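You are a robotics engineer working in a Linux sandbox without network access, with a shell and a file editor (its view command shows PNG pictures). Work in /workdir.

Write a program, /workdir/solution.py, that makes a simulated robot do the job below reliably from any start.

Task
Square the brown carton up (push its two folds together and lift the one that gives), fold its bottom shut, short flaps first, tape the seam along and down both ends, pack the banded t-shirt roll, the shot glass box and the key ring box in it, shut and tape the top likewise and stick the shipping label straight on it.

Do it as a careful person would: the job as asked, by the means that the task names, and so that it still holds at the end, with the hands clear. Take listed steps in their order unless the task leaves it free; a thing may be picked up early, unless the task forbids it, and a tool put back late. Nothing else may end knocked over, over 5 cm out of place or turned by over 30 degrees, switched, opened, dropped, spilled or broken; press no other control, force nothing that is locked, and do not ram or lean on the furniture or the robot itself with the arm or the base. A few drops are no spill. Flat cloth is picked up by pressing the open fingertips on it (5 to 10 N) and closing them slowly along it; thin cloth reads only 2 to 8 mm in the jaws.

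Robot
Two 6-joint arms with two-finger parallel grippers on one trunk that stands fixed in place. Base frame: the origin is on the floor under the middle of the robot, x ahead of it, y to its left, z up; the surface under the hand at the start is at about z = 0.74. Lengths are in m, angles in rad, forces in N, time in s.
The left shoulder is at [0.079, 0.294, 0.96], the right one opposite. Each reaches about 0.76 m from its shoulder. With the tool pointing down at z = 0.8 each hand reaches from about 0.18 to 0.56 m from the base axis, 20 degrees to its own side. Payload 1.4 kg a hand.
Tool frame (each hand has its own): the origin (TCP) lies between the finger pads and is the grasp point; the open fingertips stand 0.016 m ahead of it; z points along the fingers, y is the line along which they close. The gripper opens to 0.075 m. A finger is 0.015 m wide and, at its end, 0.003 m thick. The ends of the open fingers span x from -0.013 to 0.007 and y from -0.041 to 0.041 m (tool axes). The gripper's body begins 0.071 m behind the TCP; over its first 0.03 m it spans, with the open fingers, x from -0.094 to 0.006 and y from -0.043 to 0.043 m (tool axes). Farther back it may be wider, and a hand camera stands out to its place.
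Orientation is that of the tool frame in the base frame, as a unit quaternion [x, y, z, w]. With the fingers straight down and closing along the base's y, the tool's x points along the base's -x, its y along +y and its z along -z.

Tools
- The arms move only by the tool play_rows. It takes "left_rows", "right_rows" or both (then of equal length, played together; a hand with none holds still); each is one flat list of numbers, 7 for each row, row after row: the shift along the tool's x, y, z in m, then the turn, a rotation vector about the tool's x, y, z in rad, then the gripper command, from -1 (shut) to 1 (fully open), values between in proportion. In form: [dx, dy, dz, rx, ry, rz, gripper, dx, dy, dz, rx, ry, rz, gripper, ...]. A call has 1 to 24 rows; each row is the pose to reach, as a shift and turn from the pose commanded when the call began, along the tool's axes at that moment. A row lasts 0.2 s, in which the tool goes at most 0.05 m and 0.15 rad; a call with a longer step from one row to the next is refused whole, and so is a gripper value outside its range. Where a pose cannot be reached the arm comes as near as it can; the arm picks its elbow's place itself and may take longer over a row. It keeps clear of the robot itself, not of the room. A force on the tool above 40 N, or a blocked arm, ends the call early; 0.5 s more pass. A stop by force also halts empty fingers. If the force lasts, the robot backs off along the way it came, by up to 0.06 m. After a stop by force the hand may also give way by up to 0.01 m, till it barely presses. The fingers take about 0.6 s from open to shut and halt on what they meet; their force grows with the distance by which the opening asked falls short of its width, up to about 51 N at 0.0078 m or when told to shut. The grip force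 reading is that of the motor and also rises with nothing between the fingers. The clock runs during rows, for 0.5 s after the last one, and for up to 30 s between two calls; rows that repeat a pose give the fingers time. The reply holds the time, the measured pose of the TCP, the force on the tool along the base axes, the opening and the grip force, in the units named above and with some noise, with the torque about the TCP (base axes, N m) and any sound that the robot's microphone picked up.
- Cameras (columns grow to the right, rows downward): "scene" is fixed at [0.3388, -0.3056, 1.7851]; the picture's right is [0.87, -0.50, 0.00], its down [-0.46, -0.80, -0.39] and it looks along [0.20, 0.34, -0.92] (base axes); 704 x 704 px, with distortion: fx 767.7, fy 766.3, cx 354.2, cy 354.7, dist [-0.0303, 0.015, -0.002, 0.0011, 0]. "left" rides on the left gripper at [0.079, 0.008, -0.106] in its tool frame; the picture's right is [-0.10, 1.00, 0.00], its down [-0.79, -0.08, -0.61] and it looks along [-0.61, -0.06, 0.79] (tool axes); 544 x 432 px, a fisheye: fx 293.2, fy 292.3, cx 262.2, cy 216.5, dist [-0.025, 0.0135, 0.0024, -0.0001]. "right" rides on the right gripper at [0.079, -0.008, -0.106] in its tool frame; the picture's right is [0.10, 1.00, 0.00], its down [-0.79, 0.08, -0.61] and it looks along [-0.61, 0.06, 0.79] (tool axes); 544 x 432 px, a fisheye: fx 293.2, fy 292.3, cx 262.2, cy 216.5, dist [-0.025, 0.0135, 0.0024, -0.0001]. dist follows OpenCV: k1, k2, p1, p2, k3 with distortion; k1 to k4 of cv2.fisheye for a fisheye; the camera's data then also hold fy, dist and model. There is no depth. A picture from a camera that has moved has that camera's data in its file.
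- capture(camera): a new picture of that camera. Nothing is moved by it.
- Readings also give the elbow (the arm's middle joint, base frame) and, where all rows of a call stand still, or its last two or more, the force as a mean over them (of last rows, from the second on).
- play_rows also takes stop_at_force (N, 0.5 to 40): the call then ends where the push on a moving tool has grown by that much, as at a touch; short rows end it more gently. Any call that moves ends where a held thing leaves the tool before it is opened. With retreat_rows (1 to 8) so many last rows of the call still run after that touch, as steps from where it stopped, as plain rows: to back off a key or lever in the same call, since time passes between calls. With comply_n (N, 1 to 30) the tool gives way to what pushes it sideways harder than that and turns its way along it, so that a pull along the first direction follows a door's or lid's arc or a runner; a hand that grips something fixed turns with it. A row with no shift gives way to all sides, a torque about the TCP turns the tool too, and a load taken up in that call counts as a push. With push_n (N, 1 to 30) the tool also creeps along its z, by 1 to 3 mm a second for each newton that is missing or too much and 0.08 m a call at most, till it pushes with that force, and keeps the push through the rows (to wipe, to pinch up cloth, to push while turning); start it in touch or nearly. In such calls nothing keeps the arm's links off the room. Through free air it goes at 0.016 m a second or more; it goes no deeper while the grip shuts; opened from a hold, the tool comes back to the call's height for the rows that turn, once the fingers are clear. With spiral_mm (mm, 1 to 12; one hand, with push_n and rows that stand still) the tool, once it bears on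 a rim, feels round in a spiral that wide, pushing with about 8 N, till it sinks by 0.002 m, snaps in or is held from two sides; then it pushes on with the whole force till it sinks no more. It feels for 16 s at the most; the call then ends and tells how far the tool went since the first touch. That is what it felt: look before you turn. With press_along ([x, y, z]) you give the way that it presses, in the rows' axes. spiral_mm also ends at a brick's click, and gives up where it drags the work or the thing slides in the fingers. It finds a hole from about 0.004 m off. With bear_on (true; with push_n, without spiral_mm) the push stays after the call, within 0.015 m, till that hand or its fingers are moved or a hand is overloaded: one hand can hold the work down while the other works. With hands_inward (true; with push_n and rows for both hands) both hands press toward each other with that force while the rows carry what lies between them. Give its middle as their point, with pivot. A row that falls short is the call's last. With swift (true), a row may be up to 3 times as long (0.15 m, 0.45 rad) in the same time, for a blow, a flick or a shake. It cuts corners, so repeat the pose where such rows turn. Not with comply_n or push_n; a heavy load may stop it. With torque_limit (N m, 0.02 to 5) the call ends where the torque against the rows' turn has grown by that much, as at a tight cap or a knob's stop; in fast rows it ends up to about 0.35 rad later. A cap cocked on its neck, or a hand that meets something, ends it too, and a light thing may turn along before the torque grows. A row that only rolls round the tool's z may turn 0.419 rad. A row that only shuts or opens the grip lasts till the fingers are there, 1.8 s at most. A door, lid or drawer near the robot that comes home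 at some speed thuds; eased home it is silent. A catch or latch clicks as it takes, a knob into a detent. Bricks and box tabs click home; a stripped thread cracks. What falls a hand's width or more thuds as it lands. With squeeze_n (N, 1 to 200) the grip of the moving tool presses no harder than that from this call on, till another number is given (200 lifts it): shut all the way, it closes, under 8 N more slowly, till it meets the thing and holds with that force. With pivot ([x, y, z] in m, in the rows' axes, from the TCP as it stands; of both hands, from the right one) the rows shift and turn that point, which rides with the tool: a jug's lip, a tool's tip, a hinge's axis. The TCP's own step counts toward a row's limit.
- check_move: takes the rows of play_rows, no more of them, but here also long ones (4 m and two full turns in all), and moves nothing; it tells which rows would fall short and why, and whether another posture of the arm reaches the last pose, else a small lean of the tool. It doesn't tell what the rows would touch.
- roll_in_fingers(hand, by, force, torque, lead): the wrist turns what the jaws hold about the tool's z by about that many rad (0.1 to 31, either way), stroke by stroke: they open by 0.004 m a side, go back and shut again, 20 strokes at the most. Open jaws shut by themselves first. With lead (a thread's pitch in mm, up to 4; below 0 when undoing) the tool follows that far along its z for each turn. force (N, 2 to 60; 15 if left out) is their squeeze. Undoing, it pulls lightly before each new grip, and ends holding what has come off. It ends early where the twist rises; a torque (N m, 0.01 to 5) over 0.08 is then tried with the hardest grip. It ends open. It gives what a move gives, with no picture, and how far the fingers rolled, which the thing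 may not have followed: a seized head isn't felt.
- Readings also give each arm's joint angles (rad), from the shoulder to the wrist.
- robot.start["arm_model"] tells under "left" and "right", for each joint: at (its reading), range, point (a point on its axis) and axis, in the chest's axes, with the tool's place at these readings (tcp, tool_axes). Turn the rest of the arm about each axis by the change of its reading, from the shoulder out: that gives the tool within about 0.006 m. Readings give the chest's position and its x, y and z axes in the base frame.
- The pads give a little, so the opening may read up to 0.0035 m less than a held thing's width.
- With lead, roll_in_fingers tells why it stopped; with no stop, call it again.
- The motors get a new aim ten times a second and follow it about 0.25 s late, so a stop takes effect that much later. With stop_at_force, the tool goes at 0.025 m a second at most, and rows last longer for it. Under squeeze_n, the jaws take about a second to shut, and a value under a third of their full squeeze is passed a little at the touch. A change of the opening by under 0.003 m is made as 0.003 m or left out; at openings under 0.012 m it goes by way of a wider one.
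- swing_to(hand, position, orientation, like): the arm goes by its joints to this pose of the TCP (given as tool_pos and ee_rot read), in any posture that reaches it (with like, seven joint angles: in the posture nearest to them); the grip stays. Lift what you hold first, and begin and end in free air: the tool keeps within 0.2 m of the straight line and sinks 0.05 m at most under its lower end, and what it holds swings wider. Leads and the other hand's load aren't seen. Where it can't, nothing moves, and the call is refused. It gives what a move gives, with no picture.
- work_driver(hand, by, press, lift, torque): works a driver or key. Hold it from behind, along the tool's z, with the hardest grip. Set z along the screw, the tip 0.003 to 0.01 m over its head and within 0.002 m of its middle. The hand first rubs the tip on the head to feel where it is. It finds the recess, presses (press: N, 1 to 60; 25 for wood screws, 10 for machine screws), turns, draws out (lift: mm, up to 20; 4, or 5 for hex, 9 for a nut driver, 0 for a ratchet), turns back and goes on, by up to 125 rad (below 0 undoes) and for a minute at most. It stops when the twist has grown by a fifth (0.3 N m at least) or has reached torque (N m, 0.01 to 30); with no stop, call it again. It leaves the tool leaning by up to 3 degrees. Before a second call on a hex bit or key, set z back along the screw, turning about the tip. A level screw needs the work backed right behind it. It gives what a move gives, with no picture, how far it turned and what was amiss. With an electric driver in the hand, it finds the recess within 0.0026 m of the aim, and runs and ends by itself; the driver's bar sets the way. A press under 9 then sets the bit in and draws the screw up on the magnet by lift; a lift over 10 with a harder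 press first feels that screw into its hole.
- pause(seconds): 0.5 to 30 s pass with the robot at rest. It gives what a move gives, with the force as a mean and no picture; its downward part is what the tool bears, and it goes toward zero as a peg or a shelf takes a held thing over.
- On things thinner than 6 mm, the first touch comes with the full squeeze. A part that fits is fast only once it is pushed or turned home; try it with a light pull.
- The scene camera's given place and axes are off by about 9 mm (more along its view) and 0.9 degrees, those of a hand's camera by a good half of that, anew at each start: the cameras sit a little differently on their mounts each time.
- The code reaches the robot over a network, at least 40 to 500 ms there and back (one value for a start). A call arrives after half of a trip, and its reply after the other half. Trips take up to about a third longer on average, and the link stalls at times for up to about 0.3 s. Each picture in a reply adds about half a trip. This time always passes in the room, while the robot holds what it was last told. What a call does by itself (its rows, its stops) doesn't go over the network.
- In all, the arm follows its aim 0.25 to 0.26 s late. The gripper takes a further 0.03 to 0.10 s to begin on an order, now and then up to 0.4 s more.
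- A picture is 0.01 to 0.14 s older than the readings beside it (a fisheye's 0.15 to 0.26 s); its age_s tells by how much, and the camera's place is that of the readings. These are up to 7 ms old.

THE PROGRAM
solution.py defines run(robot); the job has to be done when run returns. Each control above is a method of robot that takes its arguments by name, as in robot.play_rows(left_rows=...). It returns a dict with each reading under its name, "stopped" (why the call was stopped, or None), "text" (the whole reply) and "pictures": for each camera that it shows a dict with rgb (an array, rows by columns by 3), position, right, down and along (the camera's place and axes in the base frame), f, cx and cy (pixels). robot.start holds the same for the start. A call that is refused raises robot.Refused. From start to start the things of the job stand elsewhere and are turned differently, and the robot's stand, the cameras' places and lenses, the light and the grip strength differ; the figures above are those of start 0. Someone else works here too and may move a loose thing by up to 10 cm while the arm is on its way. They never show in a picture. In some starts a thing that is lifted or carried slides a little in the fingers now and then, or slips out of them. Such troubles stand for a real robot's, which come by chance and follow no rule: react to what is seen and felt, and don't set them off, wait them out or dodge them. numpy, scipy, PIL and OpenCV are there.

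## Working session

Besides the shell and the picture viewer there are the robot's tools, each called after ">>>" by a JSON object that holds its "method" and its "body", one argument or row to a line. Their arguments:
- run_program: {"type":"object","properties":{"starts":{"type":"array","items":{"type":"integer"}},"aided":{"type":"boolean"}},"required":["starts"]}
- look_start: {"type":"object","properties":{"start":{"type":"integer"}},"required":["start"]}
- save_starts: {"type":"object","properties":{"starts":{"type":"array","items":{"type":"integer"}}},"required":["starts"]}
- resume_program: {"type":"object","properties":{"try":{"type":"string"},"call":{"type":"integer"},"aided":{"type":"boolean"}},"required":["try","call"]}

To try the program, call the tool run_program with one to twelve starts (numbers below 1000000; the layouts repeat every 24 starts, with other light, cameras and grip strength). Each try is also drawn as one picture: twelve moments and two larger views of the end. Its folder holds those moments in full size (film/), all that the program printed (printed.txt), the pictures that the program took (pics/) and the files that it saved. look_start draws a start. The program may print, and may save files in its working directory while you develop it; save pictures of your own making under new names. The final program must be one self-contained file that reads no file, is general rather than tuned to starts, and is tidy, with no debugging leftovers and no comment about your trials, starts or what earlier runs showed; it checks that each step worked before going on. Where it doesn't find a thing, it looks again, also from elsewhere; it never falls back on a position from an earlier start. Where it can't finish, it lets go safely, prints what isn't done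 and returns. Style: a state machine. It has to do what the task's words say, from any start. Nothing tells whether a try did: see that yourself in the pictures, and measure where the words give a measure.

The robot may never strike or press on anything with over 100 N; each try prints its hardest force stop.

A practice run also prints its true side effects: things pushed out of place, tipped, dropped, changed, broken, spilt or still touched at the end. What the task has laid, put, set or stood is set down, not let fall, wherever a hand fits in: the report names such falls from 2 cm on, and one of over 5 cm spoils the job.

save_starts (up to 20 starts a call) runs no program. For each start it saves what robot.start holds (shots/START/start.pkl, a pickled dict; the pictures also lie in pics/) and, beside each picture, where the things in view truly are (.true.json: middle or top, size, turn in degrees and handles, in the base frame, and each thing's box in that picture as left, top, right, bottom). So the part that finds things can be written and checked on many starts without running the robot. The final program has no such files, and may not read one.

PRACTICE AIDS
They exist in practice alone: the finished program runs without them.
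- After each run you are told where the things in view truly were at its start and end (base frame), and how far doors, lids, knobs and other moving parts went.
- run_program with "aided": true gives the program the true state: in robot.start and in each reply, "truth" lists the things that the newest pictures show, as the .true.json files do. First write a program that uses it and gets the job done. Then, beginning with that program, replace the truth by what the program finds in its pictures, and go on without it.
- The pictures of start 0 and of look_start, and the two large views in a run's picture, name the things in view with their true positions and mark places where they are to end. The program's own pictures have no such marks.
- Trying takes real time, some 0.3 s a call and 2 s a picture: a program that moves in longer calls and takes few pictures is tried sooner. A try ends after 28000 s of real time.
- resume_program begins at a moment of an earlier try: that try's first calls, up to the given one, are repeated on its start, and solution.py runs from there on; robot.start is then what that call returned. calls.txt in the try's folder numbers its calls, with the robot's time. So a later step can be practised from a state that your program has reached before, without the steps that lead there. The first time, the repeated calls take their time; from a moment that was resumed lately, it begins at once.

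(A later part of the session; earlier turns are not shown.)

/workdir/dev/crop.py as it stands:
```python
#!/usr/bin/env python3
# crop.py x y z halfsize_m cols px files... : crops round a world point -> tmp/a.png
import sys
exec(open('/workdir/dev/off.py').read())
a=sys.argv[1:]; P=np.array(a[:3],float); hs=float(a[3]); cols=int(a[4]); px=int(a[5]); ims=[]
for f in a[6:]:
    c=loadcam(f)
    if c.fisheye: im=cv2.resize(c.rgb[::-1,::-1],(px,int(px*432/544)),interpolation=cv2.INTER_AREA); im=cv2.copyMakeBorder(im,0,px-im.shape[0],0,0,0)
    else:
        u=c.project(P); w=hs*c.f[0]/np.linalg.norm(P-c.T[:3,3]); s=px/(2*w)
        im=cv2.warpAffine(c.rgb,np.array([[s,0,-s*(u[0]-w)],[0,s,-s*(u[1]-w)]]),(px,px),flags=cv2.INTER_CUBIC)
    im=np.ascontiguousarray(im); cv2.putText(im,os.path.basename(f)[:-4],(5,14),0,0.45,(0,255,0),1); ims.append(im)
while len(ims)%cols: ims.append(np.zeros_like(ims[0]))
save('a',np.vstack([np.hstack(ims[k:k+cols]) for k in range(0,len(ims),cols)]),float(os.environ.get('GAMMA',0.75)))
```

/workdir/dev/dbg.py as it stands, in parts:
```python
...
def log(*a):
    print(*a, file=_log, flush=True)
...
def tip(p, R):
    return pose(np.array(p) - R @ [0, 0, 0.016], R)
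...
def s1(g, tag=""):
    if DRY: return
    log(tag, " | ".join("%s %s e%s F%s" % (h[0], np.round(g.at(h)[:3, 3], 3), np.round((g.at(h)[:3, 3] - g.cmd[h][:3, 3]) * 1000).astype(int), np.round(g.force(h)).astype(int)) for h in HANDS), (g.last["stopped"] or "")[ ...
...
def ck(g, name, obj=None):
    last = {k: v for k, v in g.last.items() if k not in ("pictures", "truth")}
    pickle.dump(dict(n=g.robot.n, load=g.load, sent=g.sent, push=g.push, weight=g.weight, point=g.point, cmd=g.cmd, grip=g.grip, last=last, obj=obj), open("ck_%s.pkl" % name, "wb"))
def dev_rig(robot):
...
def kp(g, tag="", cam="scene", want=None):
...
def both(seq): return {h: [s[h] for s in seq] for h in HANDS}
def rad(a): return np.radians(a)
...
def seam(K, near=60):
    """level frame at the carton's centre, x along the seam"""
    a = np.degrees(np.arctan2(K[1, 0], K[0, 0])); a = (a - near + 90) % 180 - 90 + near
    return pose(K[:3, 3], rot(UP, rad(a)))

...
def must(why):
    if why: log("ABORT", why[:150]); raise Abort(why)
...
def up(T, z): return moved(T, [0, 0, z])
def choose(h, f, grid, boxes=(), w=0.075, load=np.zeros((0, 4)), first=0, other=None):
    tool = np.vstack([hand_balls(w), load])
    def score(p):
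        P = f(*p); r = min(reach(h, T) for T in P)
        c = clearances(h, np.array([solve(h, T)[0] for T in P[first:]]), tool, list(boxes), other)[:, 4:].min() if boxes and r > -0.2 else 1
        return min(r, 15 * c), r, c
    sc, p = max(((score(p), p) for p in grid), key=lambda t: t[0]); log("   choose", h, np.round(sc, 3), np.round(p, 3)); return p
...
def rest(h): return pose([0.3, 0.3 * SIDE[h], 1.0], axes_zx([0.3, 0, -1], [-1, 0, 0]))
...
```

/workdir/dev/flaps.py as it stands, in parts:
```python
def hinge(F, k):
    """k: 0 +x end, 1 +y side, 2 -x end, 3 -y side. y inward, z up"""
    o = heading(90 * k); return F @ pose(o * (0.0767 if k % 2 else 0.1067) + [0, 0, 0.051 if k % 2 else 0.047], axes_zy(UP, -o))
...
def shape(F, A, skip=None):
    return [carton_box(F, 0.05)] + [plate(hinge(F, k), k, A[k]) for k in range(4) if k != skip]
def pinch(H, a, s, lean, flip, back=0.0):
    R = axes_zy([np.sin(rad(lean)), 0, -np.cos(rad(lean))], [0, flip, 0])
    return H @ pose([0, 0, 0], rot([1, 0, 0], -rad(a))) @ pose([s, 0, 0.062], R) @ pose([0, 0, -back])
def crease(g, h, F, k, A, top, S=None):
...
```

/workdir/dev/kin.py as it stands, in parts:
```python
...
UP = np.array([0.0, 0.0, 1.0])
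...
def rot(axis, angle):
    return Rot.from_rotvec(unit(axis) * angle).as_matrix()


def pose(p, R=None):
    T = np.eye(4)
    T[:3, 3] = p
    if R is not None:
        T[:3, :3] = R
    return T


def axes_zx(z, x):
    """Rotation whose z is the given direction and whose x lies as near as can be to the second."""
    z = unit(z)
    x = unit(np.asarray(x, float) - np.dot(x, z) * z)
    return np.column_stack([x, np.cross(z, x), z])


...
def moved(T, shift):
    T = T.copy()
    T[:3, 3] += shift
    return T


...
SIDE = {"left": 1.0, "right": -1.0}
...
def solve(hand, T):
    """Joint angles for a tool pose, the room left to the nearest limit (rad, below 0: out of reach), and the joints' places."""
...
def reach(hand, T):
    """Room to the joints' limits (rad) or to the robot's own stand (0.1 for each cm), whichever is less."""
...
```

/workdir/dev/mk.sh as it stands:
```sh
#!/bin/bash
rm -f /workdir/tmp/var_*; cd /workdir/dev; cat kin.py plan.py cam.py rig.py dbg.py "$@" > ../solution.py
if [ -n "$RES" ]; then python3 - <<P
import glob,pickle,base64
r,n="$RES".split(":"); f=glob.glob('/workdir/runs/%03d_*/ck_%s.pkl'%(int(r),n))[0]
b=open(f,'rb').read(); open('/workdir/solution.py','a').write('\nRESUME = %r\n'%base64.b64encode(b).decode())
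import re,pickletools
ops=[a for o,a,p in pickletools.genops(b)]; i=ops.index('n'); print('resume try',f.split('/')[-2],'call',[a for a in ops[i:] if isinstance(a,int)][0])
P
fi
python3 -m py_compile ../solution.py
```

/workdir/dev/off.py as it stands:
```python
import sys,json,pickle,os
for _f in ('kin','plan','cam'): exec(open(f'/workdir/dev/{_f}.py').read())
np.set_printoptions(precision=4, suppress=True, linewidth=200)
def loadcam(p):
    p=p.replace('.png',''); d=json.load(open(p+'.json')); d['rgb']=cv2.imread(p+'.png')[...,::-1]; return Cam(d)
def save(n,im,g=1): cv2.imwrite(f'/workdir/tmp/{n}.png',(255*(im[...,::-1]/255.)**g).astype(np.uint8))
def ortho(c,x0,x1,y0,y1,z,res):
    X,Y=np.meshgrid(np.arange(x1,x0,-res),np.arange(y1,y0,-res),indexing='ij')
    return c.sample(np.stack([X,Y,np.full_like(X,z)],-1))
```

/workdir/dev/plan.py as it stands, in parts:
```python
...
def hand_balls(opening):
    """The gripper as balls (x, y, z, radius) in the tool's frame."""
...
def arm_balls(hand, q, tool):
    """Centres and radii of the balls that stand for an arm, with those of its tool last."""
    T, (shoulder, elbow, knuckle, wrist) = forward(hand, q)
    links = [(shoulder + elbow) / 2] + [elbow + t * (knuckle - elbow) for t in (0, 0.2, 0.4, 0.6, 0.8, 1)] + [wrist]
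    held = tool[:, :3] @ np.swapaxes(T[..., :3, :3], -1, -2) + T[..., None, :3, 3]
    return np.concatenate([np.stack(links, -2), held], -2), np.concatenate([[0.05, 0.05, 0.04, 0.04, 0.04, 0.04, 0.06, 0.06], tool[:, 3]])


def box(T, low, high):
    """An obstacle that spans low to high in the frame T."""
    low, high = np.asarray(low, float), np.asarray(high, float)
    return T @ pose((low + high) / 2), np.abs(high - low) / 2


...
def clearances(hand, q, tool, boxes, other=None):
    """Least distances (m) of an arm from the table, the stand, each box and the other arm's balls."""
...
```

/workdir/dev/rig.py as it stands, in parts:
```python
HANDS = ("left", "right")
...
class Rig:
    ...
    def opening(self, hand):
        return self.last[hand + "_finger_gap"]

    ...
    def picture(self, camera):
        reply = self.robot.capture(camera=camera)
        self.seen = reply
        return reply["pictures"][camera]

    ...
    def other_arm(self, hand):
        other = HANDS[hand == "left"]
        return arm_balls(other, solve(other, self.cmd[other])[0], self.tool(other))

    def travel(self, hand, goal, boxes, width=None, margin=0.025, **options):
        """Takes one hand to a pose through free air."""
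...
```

View /workdir/tmp/a.png

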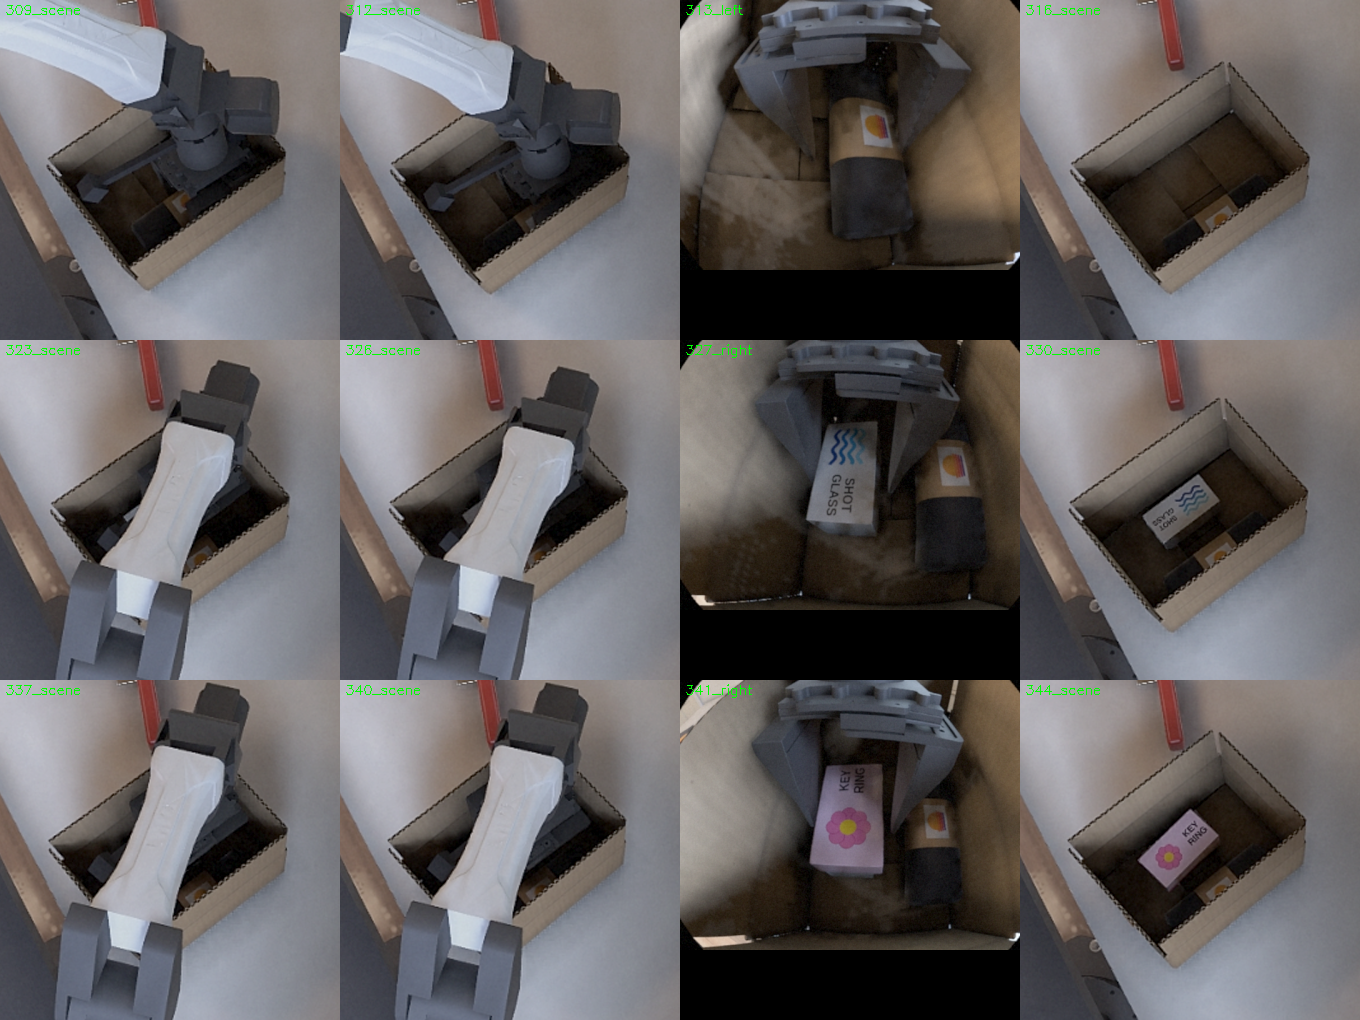

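```bash
cd /workdir; cat > dev/e38.py <<'E'
def run(robot):
    try: go(robot)
    except Abort: pass
def sweep(g, F, A, top=105):
    def P(a, r=0.058):
        o = {}; tilt = 30 - 0.15 * a; a = rad(a)
        for h in HANDS:
            e = SIDE[h]; R = axes_zx([-e * np.sin(rad(tilt)), 0, -np.cos(rad(tilt))], [0, 1, 0])
            o[h] = F @ tip([e * (0.1067 - r * np.sin(a) + 0.005 * np.cos(a)), 0.04, 0.047 + r * np.cos(a) + 0.002 * np.sin(a)], R)
        return o
    for h in HANDS: must(g.travel(h, P(5)[h], shape(F, A), 0.0, 0.012))
    for a0, a1 in ((10, 60), (65, top)):
        must(g.go(**both([P(a) for a in range(a0, a1 + 1, 5)]), hold=1)); s1(g, "sweep"); kp(g, "   ")
    g.go(**both([P(a) for a in range(top - 10, 34, -10)])); A[0] = A[2] = 57
    return seam(kp(g, "swept"), 90)
def skid(F, z, y=0.028, e=43):
    R = axes_zx([-np.cos(rad(e)), 0, -np.sin(rad(e))], UP); return F @ pose(np.array([-0.058, y, 0.047 + z]) - R @ [-0.013, 0, 0.016], R)
def go(robot):
    g = dev_rig(robot); F = g.obj; A = [0, 0, 0, 0]; F = seam(F, 10)
    F = crease(g, "left", F, 0, A, 50, pose([0.36, 0.0, 0.795], rot(UP, rad(76))))
    F = crease(g, "left", F, 2, A, 50); ck(g, "creased", F)
    F = sweep(g, F, A); ck(g, "swept", F)
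    must(g.travel("right", rest("right"), shape(F, A), None, 0.012))
    must(g.travel("left", skid(F, 0.06), shape(F, A), 0.0, 0.012)); kp(g)
    for z in (0.02, 0.0, -0.01):
        must(g.go(left=skid(F, z), step=0.008)); s1(g, z); kp(g)
    g.picture("right"); ck(g, "skid", F); A[0] = A[2] = 95; H = hinge(F, 3); top = 60
    p = choose("right", lambda *p: [pinch(H, 0, *p, 0.045), pinch(H, 0, *p), pinch(H, top / 2, *p), pinch(H, top, *p)],
               itertools.product(np.linspace(-0.085, 0.085, 7), range(-60, 61, 10), (1, -1)), shape(F, A, 3), 0.004, first=1, other=g.other_arm("left"))
    must(g.travel("right", pinch(H, 0, *p, 0.045), shape(F, A), 0.05, 0.012)); must(g.go(right=pinch(H, 0, *p), step=0.02)); g.go(jaws={"right": 0}, hold=4); log(g.opening("right"))
    must(g.go(right=[pinch(H, a, *p) for a in np.linspace(0, top, 9)[1:]], hold=2)); s1(g, "bent"); kp(g)
    must(g.go(left=skid(F, 0.09) @ pose([0, 0, -0.04]), step=0.02)); kp(g, "skid off")
    g.go(right=[pinch(H, a, *p) for a in np.linspace(top, 0.5 * top, 4)[1:]]); g.go(jaws={"right": 0.04}, hold=2); g.go(right=pinch(H, 0.5 * top, *p, 0.05)); F = seam(kp(g, "free"), 76); ck(g, "latched", F)
E
RES=59:packed dev/mk.sh gun.py flaps.py e38.py; dev/dry
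```

```text
resume try 059_start14 call 286
   choose left [0.236 0.236 0.019] [  0.015 -20.     -1.   ]
0.0
   choose left [0.286 0.361 0.019] [-0.015 20.     1.   ]
0.0
!!REACH left -0.0 [0.5931 0.3762 1.9873 0.4268 0.813  2.0606] [ 0.3195 -0.0468  0.9224]
!!REACH left -0.0 [0.5931 0.3928 2.0006 0.3969 0.813  2.0606] [ 0.3195 -0.0468  0.9144]
!!REACH left -0.0 [0.5931 0.484  2.0516 0.2547 0.813  2.0606] [ 0.3195 -0.0468  0.8758]
!!REACH left -0.0 [0.5931 0.5332 2.0679 0.1892 0.813  2.0606] [ 0.3195 -0.0468  0.8574]
   choose right [-0.205 -0.205  1.   ] [-0.057 20.    -1.   ]
!!REACH right -0.12 [0.3356 0.2732 1.7378 0.9337 1.2806 2.1796] [ 0.417  -0.0885  0.9503]
!!REACH right -0.16 [0.3712 0.3459 1.8161 0.7725 1.2878 2.216 ] [ 0.4207 -0.0735  0.908 ]
!!REACH right -0.16 [0.3712 0.3459 1.8161 0.7725 1.2878 2.216 ] [ 0.4207 -0.0735  0.908 ]
0.0
!!REACH right -0.21 [0.5207 0.0967 2.2317 0.2939 1.5731 2.2651] [ 0.3977 -0.0678  0.9033]
!!ARMS -0.035
!!REACH left 0.01 [0.582  0.4947 2.06   0.2455 0.8092 2.0463] [ 0.3205 -0.0427  0.8706]
!!REACH right -0.21 [0.5787 0.0499 2.3546 0.1259 1.683  2.264 ] [ 0.3906 -0.066   0.8997]
!!ARMS -0.024
!!REACH right -0.21 [0.5787 0.0499 2.3546 0.1259 1.683  2.264 ] [ 0.3906 -0.066   0.8997]
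!!ARMS -0.016
!!REACH right -0.22 [ 0.6006 -0.1467  2.3557  0.3234  1.6955  2.2821] [ 0.3637 -0.0769  0.9404]
!!ARMS 0.003
```

```bash
cd /workdir; cat > tmp/sk.py <<'E'
import itertools,sys
exec(open('dev/kin.py').read()); exec(open('dev/plan.py').read())
rad=np.radians; np.set_printoptions(precision=2,suppress=True,linewidth=200); HANDS=('left','right')
def heading(a): return np.array([np.cos(rad(a)), np.sin(rad(a)), 0.0])
def carton_box(F, top=0.125): return box(F, [-0.112, -0.082, -0.13], [0.112, 0.082, top])
exec(open('dev/flaps.py').read())
def skid(F,z,y,e=43):
    R = axes_zx([-np.cos(rad(e)), 0, -np.sin(rad(e))], UP); return F @ pose(np.array([-0.058, y, 0.047 + z]) - R @ [-0.013, 0, 0.016], R)
res=[]; tool=hand_balls(0.0)
for zc in (float(sys.argv[1]),):
 for (x,y),psi,hs,k in itertools.product(((0.36,0),(0.40,0)),range(-180,180,15),HANDS,(1,3)):
  F=pose([x,y,zc],rot(UP,rad(psi))); S=skid(F,-0.005,0.028 if k==3 else -0.028); r0=min(reach(hs,S),reach(hs,moved(S,[0,0,0.06])))
  if r0<0.1: continue
  h=HANDS[hs=='left']; other=arm_balls(hs,solve(hs,S)[0],tool); H=hinge(F,k); best=(-9,)
  for p in itertools.product((-0.085,0,0.085),range(-60,61,15),(1,-1)):
    P=[pinch(H,a,*p) for a in (0,25,50)]; r=min(reach(h,T) for T in P)
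    if r<0.05: continue
    c=clearances(h,np.array([solve(h,T)[0] for T in P]),tool,shape(F,[95,0,95,0],k),other)[:,4:]
    best=max(best,(min(r,r0,15*c.min()),round(r0,2),round(r,2),round(c[:,:-1].min(),3),round(c[:,-1].min(),3),p))
  res.append((best,(x,y,psi,hs,k)))
res.sort(key=lambda t:-t[0][0])
for r in res[:14]: print(np.round(r[0][:5],3),r[0][5:],r[1])
E
python3 tmp/sk.py 0.795
```

```text
[0.18 0.4  0.4  0.01 0.04] ((-0.085, 60, 1),) (0.4, 0, -60, 'right', 3)
[0.18 0.44 0.21 0.01 0.04] ((0.085, -60, -1),) (0.36, 0, 60, 'left', 1)
[0.18 0.44 0.21 0.01 0.04] ((-0.085, 60, 1),) (0.36, 0, -60, 'right', 3)
[0.18 0.51 0.26 0.01 0.04] ((-0.085, 60, 1),) (0.4, 0, 60, 'left', 3)
[0.18 0.4  0.4  0.01 0.04] ((0.085, -60, -1),) (0.4, 0, 60, 'left', 1)
[0.18 0.51 0.26 0.01 0.04] ((0.085, -60, -1),) (0.4, 0, -60, 'right', 1)
[0.18 0.33 0.23 0.01 0.04] ((-0.085, 60, 1),) (0.36, 0, 45, 'left', 3)
[0.18 0.33 0.23 0.01 0.04] ((0.085, -60, -1),) (0.36, 0, -45, 'right', 1)
[0.17 0.16 0.31 0.01 0.04] ((0.085, -60, -1),) (0.4, 0, -45, 'right', 1)
[0.17 0.16 0.31 0.01 0.04] ((-0.085, 60, 1),) (0.4, 0, 45, 'left', 3)
[0.15 0.15 0.3  0.01 0.04] ((-0.085, 60, 1),) (0.4, 0, -75, 'right', 3)
[0.15 0.15 0.3  0.01 0.04] ((0.085, -60, -1),) (0.4, 0, 75, 'left', 1)
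[0.14 0.44 0.14 0.01 0.04] ((0.085, -60, -1),) (0.36, 0, -60, 'right', 1)
[0.14 0.44 0.14 0.01 0.04] ((-0.085, 60, 1),) (0.36, 0, 60, 'left', 3)
```

```bash
cd /workdir; cat > tmp/sk2.py <<'E'
exec(open('tmp/sk.py').read().split('res=[]')[0])
SIDE_={'left':1,'right':-1}; tool=hand_balls(0.0)
def tip(p, R): return pose(np.array(p) - R @ [0, 0, 0.016], R)
def sw(F,h,a,fw,r=0.058):
    e=SIDE[h]; tilt=(30-0.15*a) if e<0 else 15; a=rad(a)
    R = rot([1,0,0],-rad(fw))@axes_zx([-e * np.sin(rad(tilt)), 0, -np.cos(rad(tilt))], [0, 1, 0])
    return F @ tip([e * (0.1067 - r * np.sin(a) + 0.005 * np.cos(a)), 0.03, 0.047 + r * np.cos(a) + 0.002 * np.sin(a)], R)
for zc in (0.795,0.866):
 for x,y,psi in itertools.product((0.35,0.38),(0,0.03),(60,68,76)):
  F=pose([x,y,zc],rot(UP,rad(psi))); o=[[min(reach(h,sw(F,h,a,fw)) for a in (5,50,105)) for h in HANDS] for fw in (0,10)]
  line=[]
  for k in (1,3):
    S=skid(F,-0.005,0.028 if k==3 else -0.028); r0=min(reach('left',S),reach('left',moved(S,[0,0,0.06]))); H=hinge(F,k); sg=1 if k==1 else -1
    line.append([r0]+[max(min(reach('right',pinch(H,a,0.085*sg,-l*sg,f)) for a in (0,40,85)) for f in (1,-1)) for l in (45,60,75)])
  print(zc,x,y,psi,'sweep',np.ravel(o),'k1',np.array(line[0]),'k3',np.array(line[1]))
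E
python3 tmp/sk2.py
```

```text
0.795 0.35 0 60 sweep [0.29 0.68 0.54 0.59] k1 [ 0.43  0.03 -0.14 -0.53] k3 [ 0.42 -0.47 -0.77 -0.9 ]
0.795 0.35 0 68 sweep [0.38 0.76 0.62 0.67] k1 [ 0.23 -0.14  0.06 -0.35] k3 [ 0.19 -0.6  -0.85 -0.72]
0.795 0.35 0 76 sweep [0.46 0.86 0.68 0.69] k1 [ 0.04 -0.44  0.04 -0.12] k3 [-0.02 -0.69 -0.71 -0.54]
0.795 0.35 0.03 60 sweep [0.3  0.73 0.53 0.59] k1 [ 0.52  0.07 -0.17 -0.49] k3 [ 0.52 -0.36 -0.6  -0.82]
0.795 0.35 0.03 68 sweep [0.38 0.8  0.61 0.68] k1 [ 0.32  0.06  0.11 -0.33] k3 [ 0.3  -0.45 -0.69 -0.73]
0.795 0.35 0.03 76 sweep [0.46 0.9  0.67 0.69] k1 [ 0.13 -0.41  0.01 -0.16] k3 [ 0.07 -0.54 -0.65 -0.59]
0.795 0.38 0 60 sweep [0.2  0.77 0.48 0.71] k1 [ 0.48  0.03  0.   -0.38] k3 [ 0.48 -0.42 -0.67 -0.77]
0.795 0.38 0 68 sweep [0.31 0.86 0.57 0.77] k1 [ 0.28 -0.3   0.04 -0.22] k3 [ 0.25 -0.52 -0.7  -0.64]
0.795 0.38 0 76 sweep [0.4  0.86 0.64 0.85] k1 [ 0.09 -0.38 -0.13  0.01] k3 [ 0.04 -0.58 -0.55 -0.45]
0.795 0.38 0.03 60 sweep [0.22 0.82 0.48 0.77] k1 [ 0.46  0.05 -0.04 -0.36] k3 [ 0.57 -0.29 -0.53 -0.7 ]
0.795 0.38 0.03 68 sweep [0.32 0.9  0.56 0.82] k1 [ 0.37 -0.09  0.11 -0.21] k3 [ 0.35 -0.39 -0.59 -0.69]
0.795 0.38 0.03 76 sweep [0.4  0.86 0.63 0.85] k1 [ 0.18 -0.5   0.01 -0.04] k3 [ 0.13 -0.46 -0.5  -0.57]
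0.866 0.35 0 60 sweep [0.   0.71 0.26 0.59] k1 [ 0.37  0.03  0.16 -0.19] k3 [ 0.42 -0.09 -0.35 -0.57]
0.866 0.35 0 68 sweep [0.1  0.67 0.34 0.72] k1 [ 0.23 -0.3   0.06 -0.05] k3 [ 0.19 -0.2  -0.42 -0.56]
0.866 0.35 0 76 sweep [0.19 0.62 0.4  0.74] k1 [ 0.04 -0.45 -0.09  0.13] k3 [-0.02 -0.27 -0.34 -0.47]
0.866 0.35 0.03 60 sweep [0.02 0.71 0.26 0.59] k1 [ 0.33  0.07  0.12 -0.17] k3 [ 0.43  0.01 -0.22 -0.42]
0.866 0.35 0.03 68 sweep [0.11 0.68 0.33 0.72] k1 [ 0.32  0.01  0.14 -0.04] k3 [ 0.3  -0.09 -0.29 -0.43]
0.866 0.35 0.03 76 sweep [0.18 0.63 0.39 0.74] k1 [ 0.13 -0.54  0.01  0.1 ] k3 [ 0.07 -0.16 -0.3  -0.38]
0.866 0.38 0 60 sweep [-0.12  0.69  0.19  0.76] k1 [ 0.24  0.03  0.19 -0.08] k3 [ 0.4  -0.07 -0.28 -0.44]
0.866 0.38 0 68 sweep [0.02 0.65 0.29 0.75] k1 [ 0.28 -0.44  0.04  0.05] k3 [ 0.25 -0.15 -0.32 -0.41]
0.866 0.38 0 76 sweep [0.13 0.59 0.37 0.73] k1 [ 0.09 -0.42 -0.28  0.12] k3 [ 0.04 -0.19 -0.21 -0.33]
0.866 0.38 0.03 60 sweep [-0.09  0.68  0.19  0.73] k1 [ 0.21  0.05  0.21 -0.07] k3 [ 0.34  0.02 -0.17 -0.33]
0.866 0.38 0.03 68 sweep [0.03 0.65 0.28 0.74] k1 [ 0.37 -0.24  0.11  0.05] k3 [ 0.35 -0.06 -0.22 -0.32]
0.866 0.38 0.03 76 sweep [0.13 0.6  0.36 0.73] k1 [ 0.18 -0.5   0.01  0.19] k3 [ 0.13 -0.11 -0.23 -0.27]
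```

```bash
cd /workdir; python3 - <<'E'
s=open('dev/e38.py').read()
s=s.replace("R = axes_zx([-e * np.sin(rad(tilt)), 0, -np.cos(rad(tilt))], [0, 1, 0])","R = rot([1, 0, 0], -rad(10 if e > 0 else 5)) @ axes_zx([-e * np.sin(rad(tilt)), 0, -np.cos(rad(tilt))], [0, 1, 0])")
s=s.replace("o = {}; tilt = 30 - 0.15 * a; a = rad(a)","o = {}; tilt = 22 - 0.07 * a; a = rad(a)").replace("0.04, 0.047 + r","0.025, 0.047 + r")
s=s.replace("y=0.028, e","y=-0.028, e").replace("[0.36, 0.0, 0.795], rot(UP, rad(76))","[0.38, 0.02, 0.795], rot(UP, rad(62))").replace("hinge(F, 3); top = 60","hinge(F, 1); top = 55").replace("shape(F, A, 3)","shape(F, A, 1)").replace('"free"), 76','"free"), 62')
open('dev/e38.py','w').write(s)
E
RES=59:packed dev/mk.sh gun.py flaps.py e38.py; dev/dry
```

```text
resume try 059_start14 call 286
   choose left [0.286 0.401 0.019] [  0.015 -20.     -1.   ]
0.0
   choose left [0.286 0.529 0.019] [-0.015 20.     1.   ]
0.0
   choose right [-0.258  0.183 -0.017] [  0. -20.  -1.]
0.0
!!ARMS -0.051
!!ARMS -0.042
!!ARMS -0.063
!!ARMS -0.063
!!ARMS -0.046
```

```bash
cd /workdir; cat > tmp/sk3.py <<'E'
exec(open('tmp/sk.py').read().split('res=[]')[0]); tool=hand_balls(0.0)
for zc in (0.795,0.866):
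 for x,y,psi,k in itertools.product((0.38,0.42),(0.0,0.03),(55,62,70),(1,3)):
  F=pose([x,y,zc],rot(UP,rad(psi))); S=skid(F,-0.005,0.028 if k==3 else -0.028); r0=min(reach('left',S),reach('left',moved(S,[0,0,0.06])))
  h='right'; other=arm_balls('left',solve('left',S)[0],tool); H=hinge(F,k); best=(-9,); sg=1 if k==1 else -1
  for p in itertools.product((0.09*sg,),range(-75,76,5),(1,-1)):
    P=[pinch(H,a,*p) for a in (0,25,55)]; P.append(moved(P[0],[0,0,0.04])); r=min(reach(h,T) for T in P)
    if r<0.0: continue
    c=clearances(h,np.array([solve(h,T)[0] for T in P]),tool,shape(F,[95,0,95,0],k),other)[:,4:]
    best=max(best,(min(r,r0,25*c.min()),round(r0,2),round(r,2),round(c[:,:-1].min(),3),round(c[:,-1].min(),3),p))
  if best[0]>0.1: print(zc,x,y,psi,k,np.array(best[:5]),best[5:])
E
python3 tmp/sk3.py
```

```text
0.795 0.38 0.0 55 1 [0.14 0.35 0.14 0.01 0.04] ((0.09, -65, -1),)
0.795 0.38 0.0 55 3 [0.13 0.51 0.13 0.01 0.04] ((-0.09, 65, 1),)
0.795 0.38 0.0 62 1 [0.24 0.43 0.25 0.01 0.04] ((0.09, -65, -1),)
0.795 0.38 0.0 62 3 [0.12 0.42 0.12 0.01 0.04] ((-0.09, 65, 1),)
0.795 0.38 0.0 70 1 [0.24 0.24 0.28 0.01 0.04] ((0.09, -65, -1),)
0.795 0.38 0.0 70 3 [0.16 0.2  0.16 0.01 0.04] ((-0.09, 65, 1),)
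0.795 0.38 0.03 55 1 [0.14 0.33 0.14 0.01 0.04] ((0.09, -65, -1),)
0.795 0.38 0.03 55 3 [0.2  0.46 0.2  0.01 0.04] ((-0.09, 65, 1),)
0.795 0.38 0.03 62 1 [0.24 0.51 0.27 0.01 0.04] ((0.09, -65, -1),)
0.795 0.38 0.03 62 3 [0.17 0.52 0.17 0.01 0.04] ((-0.09, 65, 1),)
0.795 0.38 0.03 70 1 [0.26 0.32 0.26 0.02 0.04] ((0.09, -70, -1),)
0.795 0.38 0.03 70 3 [0.19 0.3  0.19 0.01 0.04] ((-0.09, 65, 1),)
0.795 0.42 0.0 55 1 [0.11 0.11 0.35 0.01 0.04] ((0.09, -65, -1),)
0.795 0.42 0.0 55 3 [0.2  0.35 0.2  0.01 0.04] ((-0.09, 65, 1),)
0.795 0.42 0.0 62 1 [0.29 0.35 0.29 0.02 0.04] ((0.09, -70, -1),)
0.795 0.42 0.0 62 3 [0.2  0.49 0.2  0.01 0.04] ((-0.09, 65, 1),)
0.795 0.42 0.0 70 1 [0.28 0.3  0.28 0.02 0.04] ((0.09, -70, -1),)
0.795 0.42 0.0 70 3 [0.24 0.27 0.26 0.01 0.04] ((-0.09, 65, 1),)
0.795 0.42 0.03 55 1 [0.12 0.12 0.43 0.01 0.04] ((0.09, -65, -1),)
0.795 0.42 0.03 55 3 [0.24 0.32 0.25 0.01 0.04] ((-0.09, 65, 1),)
0.795 0.42 0.03 62 1 [0.33 0.33 0.35 0.02 0.04] ((0.09, -70, -1),)
0.795 0.42 0.03 62 3 [0.24 0.51 0.25 0.01 0.04] ((-0.09, 65, 1),)
0.795 0.42 0.03 70 1 [0.35 0.38 0.35 0.02 0.04] ((0.09, -70, -1),)
0.795 0.42 0.03 70 3 [0.24 0.36 0.28 0.01 0.04] ((-0.09, 65, 1),)
0.866 0.38 0.0 55 3 [0.21 0.26 0.21 0.01 0.04] ((-0.09, 65, 1),)
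0.866 0.38 0.0 62 1 [0.3  0.3  0.38 0.02 0.04] ((0.09, -70, -1),)
0.866 0.38 0.0 62 3 [0.21 0.42 0.21 0.01 0.04] ((-0.09, 65, 1),)
0.866 0.38 0.0 70 1 [0.24 0.24 0.32 0.03 0.04] ((0.09, -75, -1),)
0.866 0.38 0.0 70 3 [0.2  0.2  0.24 0.01 0.04] ((-0.09, 65, 1),)
0.866 0.38 0.03 55 3 [0.22 0.22 0.3  0.01 0.04] ((-0.09, 65, 1),)
0.866 0.38 0.03 62 1 [0.27 0.27 0.43 0.02 0.04] ((0.09, -70, -1),)
0.866 0.38 0.03 62 3 [0.24 0.39 0.24 0.02 0.04] ((-0.09, 70, 1),)
0.866 0.38 0.03 70 1 [0.32 0.32 0.38 0.02 0.04] ((0.09, -70, -1),)
0.866 0.38 0.03 70 3 [0.27 0.3  0.27 0.02 0.04] ((-0.09, 70, 1),)
0.866 0.42 0.0 55 3 [0.11 0.11 0.31 0.01 0.04] ((-0.09, 65, 1),)
0.866 0.42 0.0 62 3 [0.29 0.31 0.29 0.02 0.04] ((-0.09, 70, 1),)
0.866 0.42 0.0 70 1 [0.3  0.3  0.32 0.03 0.04] ((0.09, -75, -1),)
0.866 0.42 0.0 70 3 [0.27 0.27 0.35 0.02 0.04] ((-0.09, 70, 1),)
0.866 0.42 0.03 62 3 [0.26 0.26 0.35 0.02 0.04] ((-0.09, 70, 1),)
0.866 0.42 0.03 70 1 [0.32 0.32 0.4  0.03 0.04] ((0.09, -75, -1),)
0.866 0.42 0.03 70 3 [0.36 0.36 0.4  0.02 0.04] ((-0.09, 70, 1),)
```

```bash
cd /workdir; python3 - <<'E'
s=open('dev/e38.py').read()
s=s.replace("rad(62))","rad(65))").replace("pinch(H, 0, *p, 0.045)","up(pinch(H, 0, *p, 0.015), 0.035)").replace("np.linspace(-0.085, 0.085, 7), range(-60, 61, 10)","[0.085], range(-75, -59, 5)").replace("pinch(H, 0.5 * top, *p, 0.05)","pinch(H, 0.5 * top, *p, 0.04) @ pose([0.015, 0, 0])")
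open('dev/e38.py','w').write(s)
E
RES=59:packed dev/mk.sh gun.py flaps.py e38.py; dev/dry
```

```text
resume try 059_start14 call 286
   choose left [0.286 0.401 0.019] [  0.015 -20.     -1.   ]
0.0
   choose left [0.286 0.505 0.019] [-0.015 20.     1.   ]
0.0
   choose right [-0.926 -0.926  1.   ] [  0.085 -70.      1.   ]
!!REACH right -0.91 [ 0.6674 -0.0532  3.032  -1.0209  1.1339  2.9708] [ 0.2686 -0.0374  0.9481]
!!REACH right -0.93 [ 0.7015  0.399   3.0031 -1.45    1.1656  2.9848] [ 0.2746 -0.0246  0.908 ]
!!REACH right -0.93 [ 0.7015  0.399   3.0031 -1.45    1.1656  2.9848] [ 0.2746 -0.0246  0.908 ]
0.0
!!REACH right -1.05 [ 0.6154  0.4047  2.9668 -1.396   1.0043 -3.1128] [ 0.2879 -0.0308  0.9062]
!!REACH right -0.86 [ 0.5413  0.4583  2.9267 -1.4004  0.855  -2.9162] [ 0.3005 -0.0367  0.901 ]
!!REACH right -0.86 [ 0.5413  0.4583  2.9267 -1.4004  0.855  -2.9162] [ 0.3005 -0.0367  0.901 ]
!!REACH right -0.95 [ 0.3862  0.1757  2.9884 -1.1122  0.715  -3.0111] [ 0.2984 -0.0716  0.9256]
```

```bash
cd /workdir; sed -i 's/other=g.other_arm("left")/other=g.other_arm("right")/' dev/e38.py; RES=59:packed dev/mk.sh gun.py flaps.py e38.py; dev/dry
```

```text
resume try 059_start14 call 286
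   choose left [0.286 0.401 0.019] [  0.015 -20.     -1.   ]
0.0
   choose left [0.286 0.505 0.019] [-0.015 20.     1.   ]
0.0
   choose right [0.181 0.239 0.012] [  0.085 -70.     -1.   ]
0.0
```

>>> {"method": "resume_program", "body": {
  "try": "059_start14",
  "call": 286,
  "aided": true
}}

```text
start 14: the program ran to its end; ended at 642 s after 48 calls; force stops 0; side effects: none; picture: runs/060_start14/film.png
truly, at the start (base frame, m): banded t-shirt roll middle [0.453, 0.375, 0.76], turned 15.0 degrees; brown carton inside top [0.418, 0.173, 0.818], turned -88.0 degrees; shot glass box middle [0.525, -0.192, 0.762], turned -73.0 degrees; key ring box middle [0.381, -0.274, 0.753], turned 40.0 degrees; shipping label middle [0.641, -0.197, 0.815], turned -86.0 degrees; brown carton left bottom flap middle [0.377, 0.202, 0.748], turned to 0.0 degrees (shut 90.0, open 0.0); brown carton front bottom flap middle [0.374, 0.172, 0.742], turned to 0.0 degrees (shut 90.0, open 0.0); brown carton left wall middle [0.462, 0.205, 0.748], turned to 2.0 degrees (shut 90.0, open 0.0); silicone wrap middle [0.472, -0.398, 0.772], turned -90.0 degrees; silicone wrap middle [0.472, -0.315, 0.772], turned -90.0 degrees; brown carton back bottom flap middle [0.38, 0.022, 0.751], turned to 0.0 degrees (shut 90.0, open 0.0); brown carton left top flap middle [0.547, 0.208, 0.748], turned to 0.0 degrees (shut 90.0, open 0.0); brown carton front top flap middle [0.552, 0.178, 0.742], turned to 0.0 degrees (shut 90.0, open 0.0); brown carton right bottom flap middle [0.385, -0.008, 0.744], turned to -0.0 degrees (shut 90.0, open 0.0); brown carton back wall middle [0.468, 0.025, 0.751], turned to 178.0 degrees (shut 90.0, open 0.0); silicone wrap middle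 [0.555, -0.398, 0.772], turned -90.0 degrees
truly, at the end (base frame, m): brown carton middle [0.303, 0.055, 0.792], turned 61.0 degrees; banded t-shirt roll middle [0.408, -0.01, 0.767], turned 62.0 degrees; shot glass box middle [0.342, 0.03, 0.77], turned -115.0 degrees; key ring box middle [0.347, 0.02, 0.805], turned 69.0 degrees; shipping label middle [0.641, -0.197, 0.815], turned -86.0 degrees; brown carton left top flap middle [0.337, -0.044, 0.845], turned to 80.7 degrees (shut 90.0, open 0.0); brown carton back top flap middle [0.436, -0.021, 0.882], turned to 0.2 degrees (shut 90.0, open 0.0); brown carton left wall middle [0.318, -0.077, 0.793], turned to 91.1 degrees (shut 90.0, open 0.0); brown carton front top flap middle [0.316, 0.048, 0.878], turned to 24.1 degrees (shut 90.0, open 0.0); brown carton right top flap middle [0.402, 0.078, 0.842], turned to 85.6 degrees (shut 90.0, open 0.0); brown carton left bottom flap middle [0.337, -0.044, 0.746], turned to 89.7 degrees (shut 90.0, open 0.0); brown carton back wall middle [0.436, -0.021, 0.793], turned to 88.9 degrees (shut 90.0, open 0.0); brown carton front bottom flap middle [0.336, 0.037, 0.742], turned to 90.0 degrees (shut 90.0, open 0.0); brown carton back bottom flap middle [0.403, -0.003, 0.742], turned to 89.9 degrees (shut 90.0, open 0.0); brown carton right wall middle [0.421, 0.111, 0.793], turned to 91.1 degrees (shut 90.0, open 0.0); brown carton right bottom flap middle [0.402, 0.078, 0.746], turned to 89.7 degrees (shut 90.0, open 0.0)
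truly, parts that move: brown carton left bottom flap turns from 90 (shut) to 0 (open) degrees: 0 at the start, 0 to 91.8 on the way, 89.7 at the end; brown carton front bottom flap turns from 90 (shut) to 0 (open) degrees: 0 at the start, 0 to 90.3 on the way, 90 at the end; brown carton left wall turns from 90 (shut) to 0 (open) degrees: 2 at the start, 2 to 91.1 on the way, 91.1 at the end; brown carton back bottom flap turns from 90 (shut) to 0 (open) degrees: 0 at the start, 0 to 89.9 on the way, 89.9 at the end; brown carton left top flap turns from 90 (shut) to 0 (open) degrees: 0 at the start, -0.2 to 99 on the way, 80.7 at the end; brown carton front top flap turns from 90 (shut) to 0 (open) degrees: 0 at the start, -0.7 to 51 on the way, 24.1 at the end; brown carton right bottom flap turns from 90 (shut) to 0 (open) degrees: -0 at the start, -0 to 91.8 on the way, 89.7 at the end; brown carton back wall turns from 90 (shut) to 0 (open) degrees: 178 at the start, 88.9 to 178 on the way, 88.9 at the end
```

```bash
cd /workdir; dev/show | sed 's/[a-z]*B=[0-9]* //g; s/[a-z]*wall=[0-9]* //g' | cut -c1-200; R=$(dev/last); python3 dev/crop.py 0.38 0.02 0.85 0.2 4 340 $(ls $R/pics/*.png | tail -12)
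```

```text
/workdir/runs/060_start14/
   choose left [0.286 0.401 0.019] [  0.015 -20.     -1.   ]
0.0025
bent l [0.388 0.086 0.886] e[-3  6  4] F[-1  3  2] | r [ 0.301 -0.298  1.   ] e[1 2 0] F[1 0 1] 
    #292 t=568 rightT=50 | c [0.369 0.026 0.793] x [-0.44 -0.9  -0.  ] z [-0.01  0.    1.  ]
creased 0 #296 t=574 rightT=24 | c [0.368 0.026 0.793] x [-0.44 -0.9  -0.  ] z [-0.  0.  1.]
   choose left [0.305 0.305 0.024] [-0.03 10.    1.  ]
0.0026
bent l [ 0.314 -0.015  0.882] e[-1 -1  2] F[-1 -1  2] | r [ 0.301 -0.298  1.   ] e[1 2 0] F[1 0 0] 
    #301 t=584 leftT=48 rightT=24 | c [0.365 0.015 0.793] x [-0.49 -0.87 -0.  ] z [-0.01  0.    1.  ]
creased 2 #305 t=590 leftT=23 rightT=24 | c [0.365 0.016 0.793] x [-0.49 -0.87 -0.  ] z [-0.01  0.    1.  ]
sweep l [0.375 0.092 0.891] e[3 8 6] F[3 3 3] | r [ 0.306 -0.031  0.891] e[-4 -3  5] F[ 0 -2  4] 
    #309 t=599 leftT=52 rightT=51 | c [0.365 0.015 0.793] x [-0.49 -0.87 -0.  ] z [-0.01  0.    1.  ]
sweep l [0.369 0.08  0.85 ] e[2 4 8] F[0 2 4] | r [ 0.313 -0.019  0.85 ] e[-3 -1  7] F[-2 -1  4] 
    #311 t=603 leftT=99 rightT=96 | c [0.365 0.015 0.793] x [-0.49 -0.87 -0.  ] z [-0.01  0.    1.  ]
swept #313 t=606 leftT=53 rightT=51 | c [0.365 0.015 0.793] x [-0.49 -0.87 -0.  ] z [-0.01  0.    1.  ]
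 #316 t=614 leftT=53 rightT=51 | c [0.365 0.015 0.793] x [-0.49 -0.87 -0.  ] z [-0.01  0.    1.  ]
0.02 l [ 0.364 -0.051  0.899] e[ 1 -5 19] F[ 0 -1  6] | r [ 0.3   -0.299  1.001] e[0 1 1] F[ 0  0 -1] 
 #318 t=616 leftT=56 rightT=68 | c [0.367 0.018 0.793] x [-0.48 -0.88 -0.  ] z [ 0. -0.  1.]
0.0 l [ 0.362 -0.054  0.881] e[-1 -8 21] F[-1 -1  4] | r [ 0.3   -0.299  1.001] e[0 1 1] F[ 1  0 -1] 
 #320 t=619 leftT=71 rightT=84 | c [0.368 0.018 0.793] x [-0.49 -0.87 -0.  ] z [ 0. -0.  1.]
-0.01 l [ 0.362 -0.055  0.87 ] e[-1 -8 20] F[-3 -1  4] | r [ 0.3   -0.299  1.001] e[0 1 1] F[ 1  0 -1] 
 #322 t=621 leftT=80 rightT=92 | c [0.368 0.019 0.793] x [-0.48 -0.87 -0.  ] z [-0. -0.  1.]
   choose right [0.073 0.073 0.012] [  0.085 -70.     -1.   ]
0.0026
bent l [ 0.363 -0.053  0.867] e[ 1 -7 17] F[-1  0  3] | r [ 0.302 -0.043  0.882] e[1 4 3] F[0 3 1] 
 #328 t=632 frontT=51 leftT=86 rightT=95 | c [0.37  0.022 0.794] x [-0.49 -0.87 -0.01] z [ 0.   -0.01  1.  ]
skid off #330 t=635 frontT=51 leftT=86 rightT=88 | c [0.369 0.022 0.794] x [-0.49 -0.87 -0.01] z [ 0.   -0.02  1.  ]
!!REACH right -0.04 [ 0.4438 -0.1719  2.927  -0.7607  0.8302  0.2106] [ 0.2607 -0.0728  0.8983]
free #334 t=641 frontT=24 leftT=81 rightT=86 | c [0.369 0.017 0.793] x [-0.49 -0.87 -0.  ] z [-0. -0.  1.]
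334 641.4 s capture
```

View /workdir/tmp/a.png

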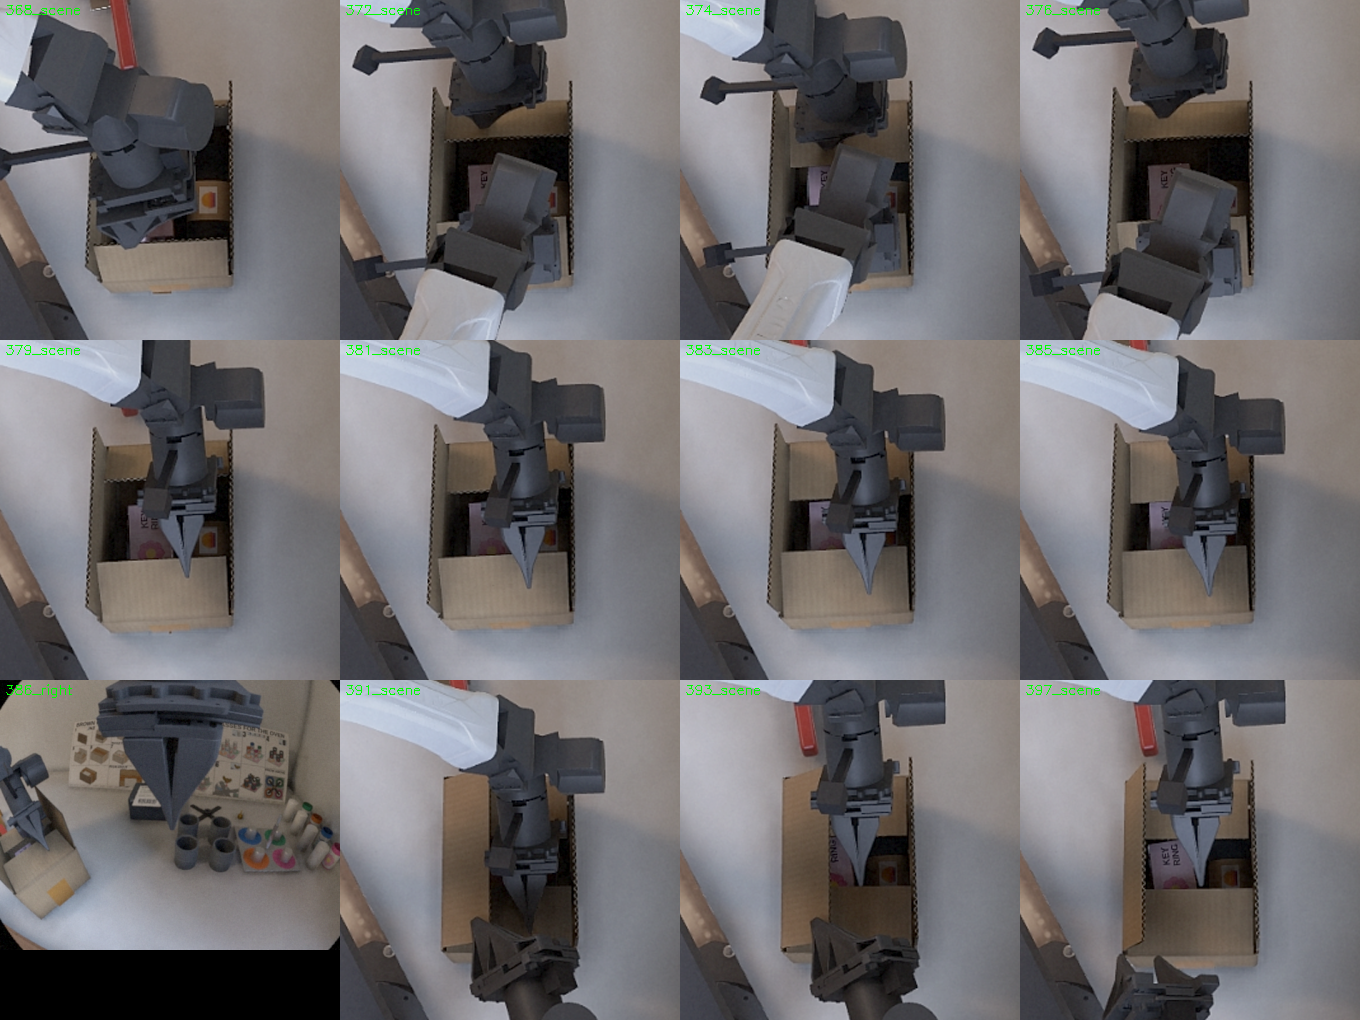

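```bash
cd /workdir; python3 - <<'E'
import json,glob
for s in (0,14,7):
  for f in glob.glob(f'/workdir/shots/{s}/pics/000_scene.true.json'):
    d=json.load(open(f)); L=d if isinstance(d,list) else d.get('things',d)
    for t in L:
        if 'label' in t['name'] or 'inside' in t['name'] or 'goal' in t['name']: print(s,t)
E
python3 dev/crop.py 0.64 -0.2 0.81 0.13 3 450 shots/14/pics/000_scene.png runs/060*/pics/386_right.png runs/060*/pics/397_scene.png
```

```text
0 {'name': 'brown carton inside', 'top': [0.519, 0.143, 0.818], 'size': [0.198, 0.138], 'yaw': -118.0}
0 {'name': 'shipping label', 'centre': [0.698, -0.099, 0.815], 'size': [0.076, 0.114, 0.0], 'yaw': -119.0, 'tilt': 0, 'foot_top_z': [0.814, 0.816], 'box': [462, 360, 553, 415]}
14 {'name': 'brown carton inside', 'top': [0.418, 0.173, 0.818], 'size': [0.198, 0.138], 'yaw': -88.0}
14 {'name': 'shipping label', 'centre': [0.641, -0.197, 0.815], 'size': [0.076, 0.114, 0.0], 'yaw': -86.0, 'tilt': 0, 'foot_top_z': [0.814, 0.816], 'box': [493, 388, 582, 470]}
7 {'name': 'brown carton inside', 'top': [0.467, 0.06, 0.818], 'size': [0.198, 0.138], 'yaw': -90.0}
7 {'name': 'shipping label', 'centre': [0.492, -0.28, 0.815], 'size': [0.076, 0.114, 0.0], 'yaw': -103.0, 'tilt': 0, 'foot_top_z': [0.814, 0.816], 'box': [473, 373, 560, 472]}
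7 {'name': 'label feeder', 'centre': [0.517, -0.286, 0.777], 'size': [0.12, 0.118, 0.075], 'yaw': -103.0, 'tilt': 0, 'foot_top_z': [0.74, 0.815], 'box': [466, 351, 582, 473]}
```

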